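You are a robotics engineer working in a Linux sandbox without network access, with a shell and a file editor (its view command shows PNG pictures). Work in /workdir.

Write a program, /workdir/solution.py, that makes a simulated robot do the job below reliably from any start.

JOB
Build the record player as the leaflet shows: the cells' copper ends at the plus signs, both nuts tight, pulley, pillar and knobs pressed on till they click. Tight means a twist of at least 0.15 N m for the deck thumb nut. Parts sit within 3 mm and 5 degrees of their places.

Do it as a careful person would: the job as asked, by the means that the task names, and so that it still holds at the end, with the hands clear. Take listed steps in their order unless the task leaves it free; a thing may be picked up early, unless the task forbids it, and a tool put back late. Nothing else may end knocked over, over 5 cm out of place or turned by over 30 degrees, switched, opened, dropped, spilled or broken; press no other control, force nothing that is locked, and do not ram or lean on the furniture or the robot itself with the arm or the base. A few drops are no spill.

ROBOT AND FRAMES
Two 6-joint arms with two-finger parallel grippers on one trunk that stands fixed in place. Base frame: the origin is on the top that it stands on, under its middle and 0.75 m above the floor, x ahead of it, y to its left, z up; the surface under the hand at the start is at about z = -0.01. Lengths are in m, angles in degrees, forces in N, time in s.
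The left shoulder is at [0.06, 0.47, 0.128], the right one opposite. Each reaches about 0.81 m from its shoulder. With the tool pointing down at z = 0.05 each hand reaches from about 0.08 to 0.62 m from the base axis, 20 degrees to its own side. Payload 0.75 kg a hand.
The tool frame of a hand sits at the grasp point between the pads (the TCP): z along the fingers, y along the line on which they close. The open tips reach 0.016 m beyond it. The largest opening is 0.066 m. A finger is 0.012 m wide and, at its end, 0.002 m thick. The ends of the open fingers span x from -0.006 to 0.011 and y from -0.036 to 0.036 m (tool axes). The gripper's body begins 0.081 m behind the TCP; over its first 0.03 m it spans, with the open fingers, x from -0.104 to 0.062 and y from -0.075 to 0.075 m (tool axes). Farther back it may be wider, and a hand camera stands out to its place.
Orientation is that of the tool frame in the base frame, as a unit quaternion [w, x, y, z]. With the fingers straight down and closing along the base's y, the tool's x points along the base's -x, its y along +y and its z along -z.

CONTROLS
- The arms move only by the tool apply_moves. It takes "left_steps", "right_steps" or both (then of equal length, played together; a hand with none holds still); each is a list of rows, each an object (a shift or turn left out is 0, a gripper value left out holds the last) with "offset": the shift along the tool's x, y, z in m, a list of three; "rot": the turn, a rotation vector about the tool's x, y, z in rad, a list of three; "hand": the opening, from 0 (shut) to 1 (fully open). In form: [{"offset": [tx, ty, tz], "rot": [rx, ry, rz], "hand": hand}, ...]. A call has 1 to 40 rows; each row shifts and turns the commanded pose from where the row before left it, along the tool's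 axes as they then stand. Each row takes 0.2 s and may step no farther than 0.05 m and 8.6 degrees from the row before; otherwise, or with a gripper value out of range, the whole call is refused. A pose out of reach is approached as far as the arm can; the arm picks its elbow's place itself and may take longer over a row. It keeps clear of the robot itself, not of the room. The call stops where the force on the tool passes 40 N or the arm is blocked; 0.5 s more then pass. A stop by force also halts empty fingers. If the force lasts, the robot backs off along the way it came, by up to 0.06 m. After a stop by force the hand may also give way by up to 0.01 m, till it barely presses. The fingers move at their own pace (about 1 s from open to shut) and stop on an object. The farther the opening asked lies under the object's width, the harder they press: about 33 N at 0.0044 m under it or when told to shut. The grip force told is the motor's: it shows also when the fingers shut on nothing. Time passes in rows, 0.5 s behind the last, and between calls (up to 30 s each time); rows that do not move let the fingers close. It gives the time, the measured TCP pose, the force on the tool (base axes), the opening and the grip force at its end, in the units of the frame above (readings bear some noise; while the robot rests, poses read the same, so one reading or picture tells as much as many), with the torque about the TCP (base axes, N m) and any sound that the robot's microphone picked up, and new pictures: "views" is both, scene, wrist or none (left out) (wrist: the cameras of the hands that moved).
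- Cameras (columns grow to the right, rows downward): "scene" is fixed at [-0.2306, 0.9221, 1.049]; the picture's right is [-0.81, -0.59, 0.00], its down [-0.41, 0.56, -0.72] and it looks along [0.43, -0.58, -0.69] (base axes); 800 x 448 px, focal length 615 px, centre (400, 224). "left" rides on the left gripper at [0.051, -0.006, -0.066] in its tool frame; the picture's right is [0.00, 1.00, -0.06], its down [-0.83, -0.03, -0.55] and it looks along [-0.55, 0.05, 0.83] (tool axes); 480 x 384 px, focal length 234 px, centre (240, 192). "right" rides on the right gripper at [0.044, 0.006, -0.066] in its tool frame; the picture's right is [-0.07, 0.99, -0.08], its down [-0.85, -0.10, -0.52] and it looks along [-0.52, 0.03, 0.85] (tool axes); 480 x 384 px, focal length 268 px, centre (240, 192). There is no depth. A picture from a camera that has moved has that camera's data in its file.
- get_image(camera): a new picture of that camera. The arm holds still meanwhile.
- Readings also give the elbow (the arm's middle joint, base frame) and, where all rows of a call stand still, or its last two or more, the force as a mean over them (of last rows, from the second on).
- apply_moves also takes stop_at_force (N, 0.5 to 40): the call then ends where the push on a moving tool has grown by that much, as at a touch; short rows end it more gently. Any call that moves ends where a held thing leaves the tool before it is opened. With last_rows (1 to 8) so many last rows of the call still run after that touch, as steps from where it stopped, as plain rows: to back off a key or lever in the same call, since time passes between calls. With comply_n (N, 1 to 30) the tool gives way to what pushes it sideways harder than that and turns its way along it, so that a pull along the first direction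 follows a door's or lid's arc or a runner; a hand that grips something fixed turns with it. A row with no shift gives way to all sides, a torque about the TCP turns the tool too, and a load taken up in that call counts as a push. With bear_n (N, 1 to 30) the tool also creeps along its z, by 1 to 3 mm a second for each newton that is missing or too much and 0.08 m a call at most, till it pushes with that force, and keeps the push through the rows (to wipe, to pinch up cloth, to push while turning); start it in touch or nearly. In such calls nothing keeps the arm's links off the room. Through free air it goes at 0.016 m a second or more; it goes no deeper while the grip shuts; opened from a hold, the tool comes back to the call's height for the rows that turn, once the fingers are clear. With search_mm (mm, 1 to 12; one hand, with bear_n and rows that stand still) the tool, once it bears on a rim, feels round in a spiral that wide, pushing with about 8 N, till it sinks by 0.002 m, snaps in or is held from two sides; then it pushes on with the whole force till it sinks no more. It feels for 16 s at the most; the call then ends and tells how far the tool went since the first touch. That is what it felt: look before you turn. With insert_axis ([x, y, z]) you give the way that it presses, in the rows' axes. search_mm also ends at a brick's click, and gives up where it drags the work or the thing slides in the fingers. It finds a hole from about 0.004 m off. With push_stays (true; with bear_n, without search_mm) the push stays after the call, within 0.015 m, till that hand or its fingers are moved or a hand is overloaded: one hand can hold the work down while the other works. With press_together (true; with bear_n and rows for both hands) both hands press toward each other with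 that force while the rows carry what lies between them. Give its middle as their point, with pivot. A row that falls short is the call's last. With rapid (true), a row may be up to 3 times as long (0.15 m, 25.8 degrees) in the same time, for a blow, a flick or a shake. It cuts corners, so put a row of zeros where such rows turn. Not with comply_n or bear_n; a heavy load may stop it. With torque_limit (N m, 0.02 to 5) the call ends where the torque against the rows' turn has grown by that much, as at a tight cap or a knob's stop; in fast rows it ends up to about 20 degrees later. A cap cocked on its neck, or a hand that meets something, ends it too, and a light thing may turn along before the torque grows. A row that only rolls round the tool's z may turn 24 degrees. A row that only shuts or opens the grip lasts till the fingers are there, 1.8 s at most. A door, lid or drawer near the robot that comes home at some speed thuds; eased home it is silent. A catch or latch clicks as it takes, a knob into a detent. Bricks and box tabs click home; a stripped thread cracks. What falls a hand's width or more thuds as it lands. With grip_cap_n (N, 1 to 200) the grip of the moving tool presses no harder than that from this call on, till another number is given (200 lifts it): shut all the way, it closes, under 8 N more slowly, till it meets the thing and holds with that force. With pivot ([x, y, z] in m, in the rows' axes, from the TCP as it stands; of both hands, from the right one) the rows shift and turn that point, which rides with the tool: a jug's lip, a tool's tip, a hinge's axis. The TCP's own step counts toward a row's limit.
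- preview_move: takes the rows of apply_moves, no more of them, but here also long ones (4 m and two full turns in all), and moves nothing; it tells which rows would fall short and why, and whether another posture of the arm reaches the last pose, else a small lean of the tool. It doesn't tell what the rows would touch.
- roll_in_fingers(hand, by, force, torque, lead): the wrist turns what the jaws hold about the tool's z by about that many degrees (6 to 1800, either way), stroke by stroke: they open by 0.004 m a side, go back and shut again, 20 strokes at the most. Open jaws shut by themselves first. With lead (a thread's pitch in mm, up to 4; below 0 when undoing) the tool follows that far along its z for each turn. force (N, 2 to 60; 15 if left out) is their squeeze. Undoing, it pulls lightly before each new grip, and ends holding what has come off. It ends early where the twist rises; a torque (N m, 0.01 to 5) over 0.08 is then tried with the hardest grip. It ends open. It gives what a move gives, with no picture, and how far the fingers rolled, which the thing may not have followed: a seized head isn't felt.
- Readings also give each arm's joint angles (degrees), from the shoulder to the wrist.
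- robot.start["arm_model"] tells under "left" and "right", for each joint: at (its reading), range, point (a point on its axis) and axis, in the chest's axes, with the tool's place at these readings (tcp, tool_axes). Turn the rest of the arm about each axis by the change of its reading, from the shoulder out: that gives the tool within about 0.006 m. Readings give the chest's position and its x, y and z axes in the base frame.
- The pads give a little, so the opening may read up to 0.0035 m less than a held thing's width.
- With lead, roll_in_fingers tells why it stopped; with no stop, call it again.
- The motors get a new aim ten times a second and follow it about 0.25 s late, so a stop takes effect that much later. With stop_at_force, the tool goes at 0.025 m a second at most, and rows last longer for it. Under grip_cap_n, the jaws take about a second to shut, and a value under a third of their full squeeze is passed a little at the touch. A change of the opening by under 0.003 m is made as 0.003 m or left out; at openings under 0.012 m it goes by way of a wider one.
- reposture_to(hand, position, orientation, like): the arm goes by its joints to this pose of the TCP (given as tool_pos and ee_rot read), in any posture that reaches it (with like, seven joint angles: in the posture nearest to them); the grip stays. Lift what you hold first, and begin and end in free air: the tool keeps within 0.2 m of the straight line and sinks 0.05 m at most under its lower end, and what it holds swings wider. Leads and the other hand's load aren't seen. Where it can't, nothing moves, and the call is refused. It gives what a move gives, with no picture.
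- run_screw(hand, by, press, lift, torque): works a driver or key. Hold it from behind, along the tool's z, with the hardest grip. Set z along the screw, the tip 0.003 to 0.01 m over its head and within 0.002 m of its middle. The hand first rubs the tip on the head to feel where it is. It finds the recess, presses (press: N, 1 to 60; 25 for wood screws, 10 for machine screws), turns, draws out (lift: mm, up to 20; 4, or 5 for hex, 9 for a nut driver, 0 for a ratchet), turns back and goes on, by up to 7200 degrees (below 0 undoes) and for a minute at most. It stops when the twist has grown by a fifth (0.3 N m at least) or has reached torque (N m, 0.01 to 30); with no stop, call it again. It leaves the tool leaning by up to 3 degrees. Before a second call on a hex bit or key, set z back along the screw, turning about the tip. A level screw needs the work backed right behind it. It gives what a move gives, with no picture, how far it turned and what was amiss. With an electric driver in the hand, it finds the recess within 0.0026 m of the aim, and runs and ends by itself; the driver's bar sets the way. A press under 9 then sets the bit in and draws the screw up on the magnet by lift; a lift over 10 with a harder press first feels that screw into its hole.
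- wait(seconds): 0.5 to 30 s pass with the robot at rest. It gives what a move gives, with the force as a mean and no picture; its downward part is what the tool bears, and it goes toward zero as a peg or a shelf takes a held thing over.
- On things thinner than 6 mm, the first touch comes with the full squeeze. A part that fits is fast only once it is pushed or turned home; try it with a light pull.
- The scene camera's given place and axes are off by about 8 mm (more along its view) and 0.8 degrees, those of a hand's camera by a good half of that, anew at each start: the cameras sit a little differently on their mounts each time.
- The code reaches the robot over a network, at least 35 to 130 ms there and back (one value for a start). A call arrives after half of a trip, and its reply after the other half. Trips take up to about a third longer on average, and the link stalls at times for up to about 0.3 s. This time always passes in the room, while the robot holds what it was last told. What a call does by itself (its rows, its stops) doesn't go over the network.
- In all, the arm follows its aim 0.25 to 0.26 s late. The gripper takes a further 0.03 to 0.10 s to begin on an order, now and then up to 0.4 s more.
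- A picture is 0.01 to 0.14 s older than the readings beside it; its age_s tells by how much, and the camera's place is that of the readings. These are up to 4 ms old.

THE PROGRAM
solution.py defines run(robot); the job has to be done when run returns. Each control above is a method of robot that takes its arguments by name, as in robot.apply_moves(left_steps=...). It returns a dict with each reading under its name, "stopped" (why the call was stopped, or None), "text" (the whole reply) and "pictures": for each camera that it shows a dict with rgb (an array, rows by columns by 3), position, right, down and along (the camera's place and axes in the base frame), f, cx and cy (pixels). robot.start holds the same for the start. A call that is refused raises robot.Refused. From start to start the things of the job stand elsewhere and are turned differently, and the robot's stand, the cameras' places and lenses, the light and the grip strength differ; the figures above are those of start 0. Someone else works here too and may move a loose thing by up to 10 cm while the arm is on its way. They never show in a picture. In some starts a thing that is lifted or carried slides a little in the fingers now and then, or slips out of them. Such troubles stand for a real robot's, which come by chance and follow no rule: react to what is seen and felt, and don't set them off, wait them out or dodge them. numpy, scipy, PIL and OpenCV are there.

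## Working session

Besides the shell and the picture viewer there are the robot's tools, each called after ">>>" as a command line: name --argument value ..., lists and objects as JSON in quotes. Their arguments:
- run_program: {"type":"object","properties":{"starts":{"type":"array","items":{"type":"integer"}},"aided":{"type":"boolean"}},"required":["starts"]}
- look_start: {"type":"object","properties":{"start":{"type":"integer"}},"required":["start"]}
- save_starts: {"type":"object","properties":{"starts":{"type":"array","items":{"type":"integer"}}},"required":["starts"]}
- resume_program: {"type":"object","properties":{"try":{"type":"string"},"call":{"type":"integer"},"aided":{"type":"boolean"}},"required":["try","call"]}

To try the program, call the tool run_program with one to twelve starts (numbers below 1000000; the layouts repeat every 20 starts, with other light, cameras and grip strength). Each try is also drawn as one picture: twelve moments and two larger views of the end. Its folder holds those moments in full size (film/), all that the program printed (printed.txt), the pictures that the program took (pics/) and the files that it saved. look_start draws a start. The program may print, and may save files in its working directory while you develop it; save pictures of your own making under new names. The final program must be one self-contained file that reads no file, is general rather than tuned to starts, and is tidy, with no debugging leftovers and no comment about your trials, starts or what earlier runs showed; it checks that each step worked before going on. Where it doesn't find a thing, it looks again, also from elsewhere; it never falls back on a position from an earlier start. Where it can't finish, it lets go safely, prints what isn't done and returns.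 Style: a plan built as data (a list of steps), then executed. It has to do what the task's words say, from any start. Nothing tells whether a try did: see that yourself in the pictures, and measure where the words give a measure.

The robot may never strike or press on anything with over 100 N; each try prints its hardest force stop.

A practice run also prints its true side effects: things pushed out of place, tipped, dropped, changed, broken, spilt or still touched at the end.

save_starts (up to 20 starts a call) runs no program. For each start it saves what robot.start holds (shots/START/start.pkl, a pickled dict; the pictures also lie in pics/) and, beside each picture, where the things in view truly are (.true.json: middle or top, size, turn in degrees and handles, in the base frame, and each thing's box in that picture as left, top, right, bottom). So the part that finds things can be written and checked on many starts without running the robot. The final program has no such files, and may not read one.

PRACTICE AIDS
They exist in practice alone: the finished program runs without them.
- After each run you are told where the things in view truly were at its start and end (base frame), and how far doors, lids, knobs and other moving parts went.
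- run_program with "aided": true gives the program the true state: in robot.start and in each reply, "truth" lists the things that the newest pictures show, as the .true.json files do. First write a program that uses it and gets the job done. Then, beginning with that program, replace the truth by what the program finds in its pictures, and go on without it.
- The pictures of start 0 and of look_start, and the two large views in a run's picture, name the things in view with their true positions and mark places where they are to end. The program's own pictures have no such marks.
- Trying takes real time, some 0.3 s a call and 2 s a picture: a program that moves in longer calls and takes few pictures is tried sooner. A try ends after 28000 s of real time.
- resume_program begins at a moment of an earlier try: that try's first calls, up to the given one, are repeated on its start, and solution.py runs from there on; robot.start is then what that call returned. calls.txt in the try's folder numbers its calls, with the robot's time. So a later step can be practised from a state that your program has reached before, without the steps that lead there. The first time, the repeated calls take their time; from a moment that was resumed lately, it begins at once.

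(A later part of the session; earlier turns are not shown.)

View /workdir/tmp/a.png

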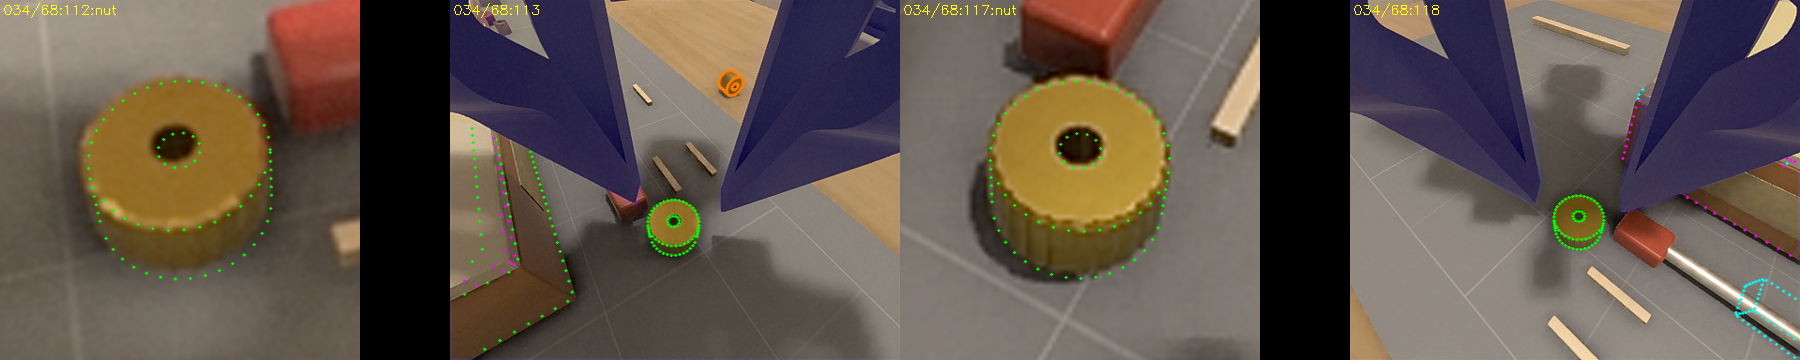

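```bash
cd /workdir && ls && wc -l src/*.py && cat src/80_steps.py
```

```text
body.py
dev
full.py
pics
runs
shots
solution.py
src
start0
tmp
xlib.py
    94 src/00_head.py
   186 src/10_shape.py
   177 src/20_kit.py
   148 src/30_vision.py
   350 src/40_arm.py
   152 src/50_calibrate.py
   221 src/55_find.py
   201 src/58_scene.py
   206 src/60_plan.py
   177 src/70_handle.py
   368 src/80_steps.py
  2280 total
# ---------------------------------------------------------------------------
# The plan, and how its steps are carried out
# ---------------------------------------------------------------------------

@dataclass(frozen=True, eq=False)
class Joint:
    """How a part goes into its seat."""
    push: float         # the downward push with which it is seated (N)
    beyond: float       # how far past its seat the hand may aim
    proofs: int = 0     # how often it is tried for its click or its twist, though it looks home


LOOSE, THREAD = Joint(TOUCH, 4 * MM), Joint(TOUCH, 4 * MM, 3)
SNUG, CLICK = Joint(2 * TOUCH, 1.5 * MM), Joint(FIRM, 4 * MM, 3)
SIDEWAYS = Joint(TOUCH / 2, 1 * MM)


@dataclass(frozen=True)
class Step:
    what: str
    kind: Kind
    base: Kind                  # what it goes on
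    seat: tuple                 # where its origin ends, in the base's frame (mm)
    depth: float                # how far it goes from its first touch to its seat (mm)
    entry: float                # how far it must sink under a light touch to count as having found its way in
    fit: Joint
    axis: tuple = (0, 0, 1)     # the part's z in the base's frame
    out: tuple = (0, 0, 1)      # the side from which it comes


PLAN = [
    Step("speaker in its ring", SPEAKER, CASE, (*SPEAKER_AXIS, FLOOR), 6, 3, LOOSE),
    Step("motor in its ring", MOTOR, CASE, (*MOTOR_AXIS, FLOOR), 8, 4.5, LOOSE),
    Step("first cell, copper end at the plus sign", CELL, CASE, (*HOLDERS[0], 22.3), 11, 0, SNUG, (1, 0, 0)),
    Step("second cell, copper end at the plus sign", CELL, CASE, (*HOLDERS[1], 22.3), 11, 0, SNUG, (1, 0, 0)),
    Step("deck over the studs", DECK, CASE, (0, 0, DECK_TOP), 16.5, 11, LOOSE),
    Step("first nut tight", NUT, DECK, (*STUDS[0], 0), 12.2, 4.5, THREAD),
    Step("second nut tight", NUT, DECK, (*STUDS[1], 0), 12.2, 4.5, THREAD),
    Step("pillar pressed in", PILLAR, DECK, (*PILLAR_AXIS, -10), 10, 3, CLICK),
    Step("pulley pressed on", PULLEY, MOTOR, (0, 0, 44), 9, 3, CLICK),
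    Step("first knob pressed on", KNOB, DECK, (*KNOB_SHAFTS[0], 3), 9, 3, CLICK),
    Step("second knob pressed on", KNOB, DECK, (*KNOB_SHAFTS[1], 3), 9, 3, CLICK),
    Step("idler on its pin", IDLER, DECK, (*IDLER_AXIS, 5), 9.5, 5, LOOSE),
    Step("platter on its boss", PLATTER, DECK, (*PLATTER_AXIS, 5.4), 10, 6, LOOSE),
    Step("tone arm on the pillar and in its rest", TONE_ARM, DECK, (*PILLAR_AXIS, 16.2), 14, 4.5, LOOSE,
         (0, -0.02, 1)),
    Step("counterweight on the tone arm", WEIGHT, TONE_ARM, (0, 16, TUBE_HEIGHT), 18.4, 8, SIDEWAYS,
         (0, 1, 0), (0, 1, 0)),
]

PITCH = 1.0 * MM        # of the studs' thread
TIGHT = 0.15            # N m
IDLE_TWIST = 0.12       # what the wrist's own friction adds to a twist, till it is measured


def rolled(tool, roll):
    """The tool turned about the line from the wrist to the point between the pads."""
    return tool @ turned(np.eye(4), turn(unit(BETWEEN_PADS + WRIST_TO_TCP * EZ) * roll), BETWEEN_PADS)


class Builder(Handler):

    def __init__(self, robot):
        super().__init__(robot)
        self.done = {}          # each part that is home, and its step
        self.jostled = set()    # those of them that may have been pushed askew since

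    def find_kit(self, plan):
        views = self.survey()
        self.scene = Scene(self.arms, views)
        self.scene.discover([step.kind for step in plan if step.kind is not DECK] + [STAND], views)

    def base(self, step):
        return next(part for part in self.scene.parts if part.kind is step.base)

    def way_out(self, step):
        return self.base(step).pose[:3, :3] @ step.out

    def seats(self, step, part):
        """The poses at which the part may end."""
        seat = self.base(step).pose @ pose(np.multiply(step.seat, self.scene.unit), swing(EZ, step.axis))
        return [seat, upside_down(part.shape, seat)] if step.kind.two_way else [seat]

    def way_left(self, step, part, where):
        return apply(where - self.seats(step, part)[0], part.shape.middle) @ self.way_out(step)

    def near_seat(self, step, part):
        """Poses on the way into the seat, if the part is thought to be about there."""
        poses = [shifted(self.seats(step, part)[0], rise * MM * self.way_out(step))
                 for rise in np.arange(0, step.depth, 3.5)]
        return poses if norm(apply(poses[0], part.shape.middle) - part.middle) < 0.04 else []

    def rise(self, step, part):
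        """How far the part stands out of its seat; None unless it is squarely on its way in."""
        seat, out = max(self.seats(step, part), key=lambda seat: seat[:3, 2] @ part.pose[:3, 2]), self.way_out(step)
        if part.kind.is_round:
            seat = pose(seat[:3, 3], swing(part.pose[:3, 2], seat[:3, 2]) @ part.pose[:3, :3])
        offsets = apply(part.pose - seat, part.shape.edges[:, :3])
        along = offsets @ out
        square = norm(offsets - np.outer(along, out)).max() < 5 * MM and np.ptp(along) < 5 * MM
        return along.mean() if square and -4 * MM < along.mean() < (step.depth - 1) * self.scene.unit else None

    def choose(self, step):
        scene = self.scene
        loose = [part for part in scene.parts if part.kind is step.kind and part not in scene.built]
        loose = loose or scene.discover([step.kind], self.survey())
        if not loose:
            raise Trouble(f"no {step.kind.name} was found")
        return min(loose, key=lambda part: norm(part.middle - self.seats(step, part)[0][:3, 3]))

    def carry_out(self, step):
        """Look at the part and do what it needs next, till it is seen or felt to be home."""
        scene, part = self.scene, self.choose(step)
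        finish = {SNUG: self.tamp, CLICK: self.tamp, THREAD: self.screw_down}.get(step.fit, self.push_home)
        troubles, proofs, rise, upset = 0, 0, None, False
        for _ in range(14):
            try:
                if upset:
                    self.free_hands()
                    self.inspect(scene.plate)
                    upset = False
                self.mend()
                if troubles >= 2 and rise is None:
                    troubles = 0
                    self.seek(part)
                self.inspect(part, lambda: self.near_seat(step, part))
                rise = self.rise(step, part)
                if rise is None:
                    home, proofs = self.bring(step, part), 0
                else:
                    home = rise < 1.8 * MM and proofs >= step.fit.proofs or finish(step, part)
                    proofs += 1
                if home:
                    part.pose = self.seats(step, part)[0]
                    scene.built.append(part)
                    self.done[part] = step
                    for arm in self.arms:
                        arm.setbacks.clear()
                    return
            except Trouble as trouble:
                print(f"{step.what}: {trouble}; looking again")
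                troubles, upset = troubles + 1, True
                for arm in self.arms:
                    arm.setbacks.append(arm.joints)
        raise Trouble(f"the {step.kind.name} would not go home")

    def mend(self):
        """Press home again whatever was heard to pop loose, and see to what was jostled."""
        clicked = [part for part, step in self.done.items() if step.fit is CLICK]
        for arm in self.arms:
            for part in {min(clicked, key=lambda part: norm(part.middle - place)) for place in arm.pops if clicked}:
                self.inspect(self.scene.plate)
                if not any(self.tamp(self.done[part], part) for _ in range(2)):
                    print(f"The {part.kind.name} was pressed again, but did not click.")
            arm.pops.clear()
        while self.jostled:
            part = self.jostled.pop()
            self.scene.built = [other for other in self.scene.built if other is not part]
            self.carry_out(self.done[part])

    def bring(self, step, part):
        """Take the part one leg of its way: to its seat, or to a place for a new grip. Tells whether it clicked."""
        scene, leave = self.scene, (step.depth + 3) * MM * self.way_out(step)
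        easy_lean = (10 if step.fit is THREAD else 25) * DEG
        costs = np.min([[grip_costs(scene, arm, part, seat, leave, easy_lean) for arm in self.arms]
                        for seat in self.seats(step, part)], 0)
        costs[:, [hold.spare for hold in part.kind.holds]] = np.inf
        arm, hold, grip, rest = route(scene, self.arms, part, costs)
        self.pick(arm, part, hold, grip)
        if rest is not None:
            return self.put_down(arm, rest)
        heard = arm.clicks
        self.insert(arm, step, self.best_turn(arm, self.seats(step, part), leave, easy_lean))
        self.press(arm, step)
        return step.fit is CLICK and arm.clicks > heard

    def insert(self, arm, step, seat):
        """Bring the held part before its seat, line it up by sight and feel it in."""
        scene, base, out = self.scene, self.base(step), self.way_out(step)
        seat = inverse(base.pose) @ shifted(seat, step.depth * scene.unit * out)

        def mouth(gap=0.0):
            return shifted(base.pose @ seat @ inverse(arm.grip), gap * out)

        self.travel(arm, shifted(mouth(5 * MM), 0.03 * EZ))
        for spread in (None, 1.0 * MM, 1.4 * MM, 2.0 * MM):
            view = arm.picture()
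            self.check_grip(arm, view)
            if not scene.sight(scene.plate, [view]) and step.kind not in (DECK, PLATTER) and not spread:
                raise Trouble("the case is not where it was")
            if base is not scene.plate:
                scene.sight(base, [view])
            if spread:
                arm.slide(mouth(3 * MM), pace=0.4)
                if self.feel_in(arm, mouth(), step, spread):
                    return
            arm.slide(mouth(7 * MM), pace=0.4, rest=1)
        raise Trouble(f"the {step.kind.name} did not find its seat")

    def feel_in(self, arm, mouth, step, spread):
        """Try the likeliest places round the mouth; tells whether the part went in."""
        across, attempt = swing(EZ, self.way_out(step))[:, :2], self.run_up if step.fit is SIDEWAYS else self.peck
        spots = np.array(list(itertools.product(np.arange(-20, 21) * 0.25 * MM, repeat=2)))
        chance, drift = np.exp(-0.5 * (norm(spots) / spread) ** 2), np.zeros(2)
        for count in range(8):
            spot = spots[chance.argmax()]
            landing, went_in = attempt(arm, shifted(mouth, across @ (spot - drift)), step)
            if went_in:
                return True
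            landed, ended = ((tool - mouth)[:3, 3] @ across for tool in (landing, arm.tool))
            drift = np.clip(drift + (landed - spot) / (2 + count / 2), -3 * MM, 3 * MM)
            for tried in (landed, ended):
                chance *= 1 - 0.6 * np.exp(-2 * (norm(spots - tried) / spread) ** 2)
        return False

    def peck(self, arm, mouth, step):
        """Lower the part lightly; returns the tool's pose as it landed, and whether it sank in."""
        arm.settle(shifted(mouth, 2.5 * MM * EZ), 2 * MM)
        arm.creep(mouth)
        landing = arm.tool
        arm.creep(shifted(mouth, -step.fit.beyond * EZ))
        return landing, arm.lower(shifted(mouth, -step.entry * MM * EZ)) <= 0

    def run_up(self, arm, mouth, step):
        """Slide the part on from the side; returns the tool's pose as it arrived, and whether it went on."""
        out, margin = self.way_out(step), 3 * MM
        self.jostled.add(self.base(step))
        arm.glide(shifted(mouth, 7 * MM * out), out)
        arm.glide(shifted(mouth, 1.5 * MM * out), -out)
        landing = arm.tool
        return landing, arm.glide(shifted(mouth, -(step.entry * MM + margin) * out), -out) < margin

    def press(self, arm, step):
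        """Push the held part home and let go."""
        way, left = -self.way_out(step), self.way_left(step, arm.held, arm.tool @ arm.grip)
        goal = shifted(arm.tool, (left + step.fit.beyond) * way)
        with suppress(Resisted):
            if step.fit is SIDEWAYS:
                self.jostled.add(self.base(step))
                arm.glide(goal, way, step.fit.push)
            else:
                arm.lower(goal, step.fit.push)
        self.let_go(arm)

    def grip_in_place(self, part, easy_lean):
        return cheapest_grip(self.arms, part, [grip_costs(self.scene, arm, part, part.pose, easy_lean=easy_lean * DEG)
                                               for arm in self.arms])

    def push_home(self, step, part):
        arm, hold, grip = self.grip_in_place(part, 25)
        self.pick(arm, part, hold, grip)
        self.press(arm, step)

    def tamp(self, step, part):
        """Press on the part with a fingertip on each side of its middle; tells whether it clicked as it should."""
        def touching(rotation, gap=0.0):
            lowest = PAD_MIDDLE - 0.9 * PAD_HALF * np.clip(rotation[2, 0] / (4 * DEG), -1, 1) * abs(part.pose[2, 2])
            return pose(part.middle + (top + gap) * EZ - rotation @ (lowest, 0, FINGERTIP), rotation)

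        scene, heights = self.scene, np.arange(0, 40, 0.25) * MM
        opening = 0.45 * part.kind.holds[0].width * scene.unit
        column = part.middle + opening / 2 * scene.plate.pose[:3, 0] + np.outer(heights, EZ)
        top = max(heights[thing.distance(column) < 0].max(initial=0) for thing in [part] + scene.built)
        rotations = leaning(SPINS, PITCHES[abs(PITCHES) < 40 * DEG, None]).reshape(-1, 3, 3)
        tools = np.array([touching(rotation, 3 * MM) for rotation in rotations])
        costs = [tool_costs(scene, arm, tools, opening, scene.all_but(part), HOVER * EZ, 8 * DEG)
                 + 20 * (rotations[:, :, 0] @ part.pose[:3, 2]) ** 2 for arm in self.arms]
        hand, index = cheapest(costs, f"no hand can press on the {part.kind.name}")
        arm, rotation = self.arms[hand], rotations[index]
        self.travel(arm, touching(rotation, 15 * MM), opening=0.045)
        if part in scene.built:
            scene.sight(scene.plate, [arm.picture()])
        else:
            self.follow_up(arm, part)
        arm.fingers(opening)
        arm.slide(touching(rotation, 5 * MM), pace=0.4)
        arm.settle(touching(rotation, 2.5 * MM), np.multiply((1, 1, 3), MM))
        goal, heard = touching(rotation, -self.way_left(step, part, part.pose) - step.fit.beyond), arm.clicks
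        with suppress(Resisted):
            arm.lower(goal, HARD if step.fit is CLICK else FIRM)
        arm.slide(shifted(arm.tool, HOVER * EZ), pace=0.4)
        return step.fit is CLICK and arm.clicks > heard

    def stroke(self, arm, centre):
        """Tool poses of the longest free clockwise turn with this point between the pads."""
        wrist, pads = apply(arm.tool, -WRIST_TO_TCP * EZ), apply(arm.tool, BETWEEN_PADS)
        tool = shifted(turned(arm.tool, swing(pads - wrist, centre - wrist), pads), centre - pads)
        rolls = np.radians(np.arange(-160, 161, 20)) - arm.joints[5]
        tools = np.array([rolled(tool, roll) for roll in rolls])
        gaps = self.scene.clearance(tools, hand_spheres(arm, FULL_OPENING), []).min(1)
        nearest = abs(rolls).argmin()
        spans = ndimage.label(gaps >= min(gaps[nearest], 5 * MM))[0]
        return tools[spans == spans[nearest]]

    def take_nut(self, arm, nut, width):
        """Turn the open hand back and grip the nut; returns the tool poses of the next stroke."""
        path = arm.joints_for(self.stroke(arm, nut.middle + 2 * MM * EZ))
        arm.follow(path[path[:, 5] < max(arm.joints[5], path[0, 5] + DEG)][::-1], rapid=True, rest=1)
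        arm.confirm_aim()
        self.follow_up(arm, nut, 0.2)
        tools = self.stroke(arm, nut.middle + MM * EZ)
        arm.settle(tools[0], 1.5 * MM)
        if not arm.shut_on(width):
            raise Trouble("the fingers missed the nut")
        arm.relax()
        return tools

    def screw_down(self, step, nut):
        """Run the nut down stroke by stroke, till it resists a fresh grip at once; tells whether it is tight."""
        arm, hold, grip = self.grip_in_place(nut, 4)
        self.hover(arm, nut, hold, grip)
        arm.slide(shifted(nut.pose @ grip, 2 * MM * EZ), pace=0.4)
        width, idle_twists, twist, wanted = hold.width * self.scene.unit, [IDLE_TWIST], 0.0, 1.6 * TIGHT
        for _ in range(16):
            tools = self.take_nut(arm, nut, width)
            left, start = max(self.way_left(step, nut, nut.pose), 0), arm.joints[5]
            tools[:, 2, 3] -= np.linspace(0, min(left, PITCH * len(tools) / 18), len(tools))
            if left > 2 * PITCH and twist < TIGHT and self.runs_free(arm, tools, np.median(idle_twists)):
                idle_twists.append(arm.twist)
            else:
                twist = self.tighten(arm, nut, arm.joints_for(tools[-1])[5], np.median(idle_twists))
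                wanted = max(wanted - 0.15 * TIGHT * (twist > TIGHT), 1.1 * TIGHT)
            roll = arm.joints[5] - start
            nut.pose = shifted(nut.pose, -min(PITCH * roll / (2 * np.pi), left) * EZ)
            arm.fingers(width + PLAY)
            arm.sure_of_aim, tight = False, twist > wanted and roll < 60 * DEG
            if tight:
                break
        arm.slide(shifted(arm.tool, HOVER * EZ), pace=0.4)
        self.inspect(self.scene.plate)
        return tight and self.way_left(step, nut, nut.pose) < 2.5 * MM

    def runs_free(self, arm, tools, idle_twist):
        """Make a quick stroke; tells whether nothing resisted."""
        try:
            arm.follow(arm.joints_for(tools), rapid=True, torque_limit=0.06)
        except Resisted:
            return False
        return arm.twist < idle_twist + TIGHT / 2

    def tighten(self, arm, nut, last_roll, idle_twist):
        """Turn on step by step, finely where the nut may be down, while the pads stay on it; returns its twist."""
        twists, fine_steps = [0.0, 0.0], 0
        while fine_steps < 18 and np.mean(sorted(twists)[-2:]) < 1.7 * TIGHT and arm.aim[5] < last_roll:
            fine_steps = fine_steps + 1 if len(twists) < 6 or max(twists[-6:]) > TIGHT / 2 else 0
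            roll = (2.5 if fine_steps else 6) * DEG
            aim = shifted(rolled(arm.chain.tool(arm.aim), roll), -PITCH * roll / (2 * np.pi) * EZ)
            arm.send([arm.chain.joints(aim)])
            twists.append(arm.twist - idle_twist)
            if abs(apply(inverse(arm.tool), nut.middle)[0] - PAD_MIDDLE) > 0.6 * PAD_HALF:
                break
        return np.mean(sorted(twists)[-2:])


def run(robot):
    builder, left = Builder(robot), list(PLAN)
    try:
        builder.find_kit(PLAN)
        while left:
            builder.carry_out(left[0])
            print("Done:", left.pop(0).what)
    except Trouble as trouble:
        print(f"Gave up: {trouble}. Not done:", "; ".join(step.what for step in left))
    with suppress(Trouble):
        builder.free_hands()
    for arm in builder.arms:
        with suppress(Trouble):
            builder.park(arm)
```

```bash
cd /workdir && cat src/70_handle.py
```

```text
# ---------------------------------------------------------------------------
# Looking for parts, taking them up and setting them down
# ---------------------------------------------------------------------------

# Hand poses about an arm's own shoulder: bearing toward the middle, radius, height, roll and lean.
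PARKED = (-5, 0.23, 0.24, 0, 0)
SURVEY = ((40, 0.36, 0.22, 0, 10), (62, 0.47, 0.19, -50, 10), (68, 0.44, 0.19, 10, -10), (80, 0.35, 0.21, 25, -10),
          (85, 0.26, 0.19, -80, -5), (72, 0.22, 0.21, -5, -15), (52, 0.31, 0.19, 110, -5), (35, 0.21, 0.21, 0, -12),
          (22, 0.30, 0.19, -110, -5), (5, 0.23, 0.20, 30, -5), (0, 0.36, 0.21, -15, -5), (5, 0.48, 0.19, 75, -5),
          (12, 0.48, 0.19, -10, -5), (26, 0.40, 0.20, 0, -10), (42, 0.44, 0.20, -110, -10),
          (55, 0.42, 0.20, 115, -10), (50, 0.52, 0.16, 5, 5), (52, 0.36, 0.16, -25, 25))
SLIP_SCALE = np.repeat((4.5 * MM, 9 * DEG), 3)
SLIP_DOUBT = (0.15, 0.15, 0.05, 0.25, 0.25, 0.25)   # the most support that a slip must gain to be believed


def posture(arm, bearing, radius, height, roll, lean):
    yaw = -arm.side * bearing * DEG
    place = np.r_[arm.chain.shoulder[:2] + radius * np.array([np.cos(yaw), np.sin(yaw)]), height]
    return arm.chain.joints(pose(place, leaning(yaw - arm.side * roll * DEG, lean * DEG)))


class Handler:
    """Both arms and the scene; one arm works at a time."""

    def __init__(self, robot):
        self.arms = [Arm(robot, name) for name in HANDS]
        self.scene = None
        for arm in self.arms:
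            arm.confirm_aim()

    def survey(self):
        """Pictures of the whole workplace, from well above it."""
        views = []
        for arm in self.arms:
            self.park(arm)
        for arm in self.arms:
            for station in SURVEY:
                arm.go([posture(arm, *station)], opening=FULL_OPENING, rest=1)
                views.append(arm.picture())
            self.park(arm)
        return views

    def park(self, arm):
        goal = posture(arm, *PARKED)
        if abs(goal - arm.joints).max() > 3 * DEG:
            arm.go(way_to(self.scene, arm, goal) if self.scene else [goal])

    def travel(self, arm, tool, **options):
        for other in self.arms:
            if other is not arm:
                self.park(other)
                other.sure_of_aim = False
        arm.go(way_to(self.scene, arm, nearest_reach(arm, tool)), rest=1, **options)
        arm.confirm_aim()

    def look_at(self, points, standoff, count):
        """Pictures of the points from several sides, by the arm that is better placed."""
        options = [(viewpoints(self.scene, arm, points, standoff, count), arm) for arm in self.arms if not arm.held]
        chosen, arm = min(options, key=lambda option: sum(cost - 50 for cost, _ in option[0])
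                          + 4 * norm(option[1].tool[:3, 3] - points.mean(0)))
        views = []
        for _, tool in chosen:
            self.travel(arm, tool, opening=FULL_OPENING)
            views.append(arm.picture())
        if not views:
            raise Trouble("no hand camera gets near enough")
        return views

    def inspect(self, part, expected=lambda: ()):
        """Measure how a part lies; if it is not there any more, look for it."""
        scene, size = self.scene, norm(np.ptp(part.shape.edges[:, :3], axis=0))
        for _ in range(3):
            sides = 4 if part.kind is KNOB and part.pose[2, 2] < 0.9 else 2
            views = self.look_at(part.corners, min(0.055 + 0.4 * size, 0.15), sides)
            if part.kind not in OUTLINES and scene.plate.distance(part.middle[None])[0] < 0.035:
                scene.sight(scene.plate, views)
            if scene.measure(part, views, expected()):
                return
            last = part.middle
            self.seek(part)
            if part.kind in OUTLINES and norm(part.middle - last) < 3 * MM:
                return
        raise Trouble(f"the {part.kind.name} cannot be made out")

    def seek(self, part):
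        """Find a part again: first round its last place, then everywhere."""
        scene, last = self.scene, part.middle
        last[2] = scene.ground(last)
        views = self.look_at(last + 0.06 * CROSS, 0.17, 4)
        if not scene.find_again(part, views, last, 0.16) and not scene.find_again(part, views + self.survey()):
            raise Trouble(f"the {part.kind.name} is lost")

    def follow_up(self, arm, part, height_doubt=0.5):
        """Correct the place of a part under the open hand, as that hand sees it."""
        def fit_from(start):
            trust = trusting(start, np.multiply((1.2, 1.2, height_doubt), MM), np.radians([0.3, 0.3, 2]))
            return fit_shape(part.shape, views, start, trust, (7, 5, 3, 2), self.scene.around(part.middle, part))

        views = [arm.picture()]
        fits = [fit_from(part.pose)] + [fit_from(shifted(part.pose, shift)) for shift in 3 * MM * CROSS]
        fit = max(fits, key=lambda fit: fit.support + 0.15 * (fit is fits[0]))
        if fit.support < (0.2 if part.kind is TONE_ARM else 0.35):
            raise Trouble(f"the {part.kind.name} is not where it was")
        part.pose = fit.pose

    def hover(self, arm, part, hold, grip):
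        self.travel(arm, shifted(part.pose @ grip, HOVER * EZ), opening=hold.width * self.scene.unit + PLAY)
        self.follow_up(arm, part)

    def pick(self, arm, part, hold, grip):
        self.hover(arm, part, hold, grip)
        arm.slide(shifted(part.pose @ grip, 10 * MM * EZ), pace=0.4)
        arm.creep(shifted(part.pose @ grip, 4 * MM * EZ))
        arm.settle(part.pose @ grip, np.multiply((1.8, 1.8, 1.2), MM))
        if not arm.shut_on(hold.width * self.scene.unit):
            raise Trouble(f"the fingers missed the {part.kind.name}")
        arm.held, arm.hold, arm.grip = part, hold, inverse(arm.tool) @ part.pose
        arm.grip[1, 3] -= apply(arm.grip, np.multiply(hold.middle, self.scene.unit))[1]

    def has_lost(self, arm):
        return arm.opening < arm.hold.width * self.scene.unit - 4.5 * MM

    def check_grip(self, arm, view):
        """Measure how the part sits in the fingers; the less likely a slip, the better it must match the view."""
        def fit_from(side, drop, pitch, yaw):
            start = from_twist(np.r_[side * MM, 0, drop * MM, 0, pitch * DEG, yaw * DEG]) @ before
            trust = trusting(start, np.multiply((0.08, 0.2, 1.5) if drop else (1, 0.2, 0.2), MM),
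                             np.radians([0.5, 1, 1 if yaw else 0.5]))
            fit = fit_shape(arm.held.shape, views, start, trust, (5, 4, 3, 2))
            slip = to_twist(fit.pose @ inverse(before))
            return fit.support - np.minimum((slip / SLIP_SCALE) ** 2, SLIP_DOUBT).sum(), fit.pose

        if self.has_lost(arm):
            raise Trouble(f"the {arm.held.kind.name} has slipped out")
        pads = pose(BETWEEN_PADS, swing(EZ, -view.tool[2, :3] * (1, 0, 1)))     # its z points the way things fall
        views, before = [view.seen_from(view.tool @ pads)], inverse(pads) @ arm.grip
        spins = (0,) if arm.held.kind.is_round else (-7, -4.5, -3, -1.5, 0, 1.5, 3, 4.5, 7)
        slips = ([(side, 0, 0, 0) for side in (-5, -2.5, 2.5, 5)]
                 + [(0, drop, pitch, 0) for drop in (2, 3.5, 5, 7) for pitch in spins]
                 + [(0, 0, pitch, yaw) for pitch in spins for yaw in spins])
        arm.grip = pads @ max(itertools.starmap(fit_from, slips), key=lambda option: option[0])[1]

    def best_turn(self, arm, poses, leave, easy_lean=25 * DEG):
        """Of these poses for the held part, and all their turns if it is round, the one that suits the arm best."""
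        part = arm.held
        poses = np.array([where @ pose(rotation=spin) for where in poses
                          for spin in about(2, SPINS if part.kind.is_round else SPINS[:1])])
        costs = tool_costs(self.scene, arm, poses @ inverse(arm.grip), arm.opening + PLAY, self.scene.all_but(part),
                           leave, easy_lean)
        return poses[cheapest(costs, f"the hand cannot bring the {part.kind.name} there")]

    def let_go(self, arm, leave=0.02 * EZ):
        """Take the strain off the part, open the fingers and draw back."""
        arm.held.pose = arm.tool @ arm.grip
        arm.held = None
        arm.creep(arm.tool)
        arm.fingers(arm.hold.width * self.scene.unit + PLAY)
        arm.slide(shifted(arm.tool, leave), pace=0.4)

    def put_down(self, arm, where):
        where = self.best_turn(arm, [where], 0.012 * EZ)
        self.travel(arm, shifted(where @ inverse(arm.grip), HOVER * EZ))
        self.check_grip(arm, arm.picture())
        arm.slide(shifted(where @ inverse(arm.grip), 4 * MM * EZ), pace=0.4)
        arm.lower(shifted(where @ inverse(arm.grip), -5 * MM * EZ))
        self.let_go(arm)

    def free_hands(self):
        """After trouble: put back what a hand still carries, and let go of anything else."""
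        for arm in self.arms:
            if arm.held and self.has_lost(arm):
                part, where, arm.held = arm.held, arm.tool @ arm.grip, None
                part.pose = resting(part.shape, where[:3, :3], np.r_[where[:2, 3], self.scene.ground(where[:3, 3])])
            if arm.held:
                self.put_down(arm, arm.held.pose)
            elif arm.squeeze > 3:
                arm.fingers(arm.opening + PLAY)
```

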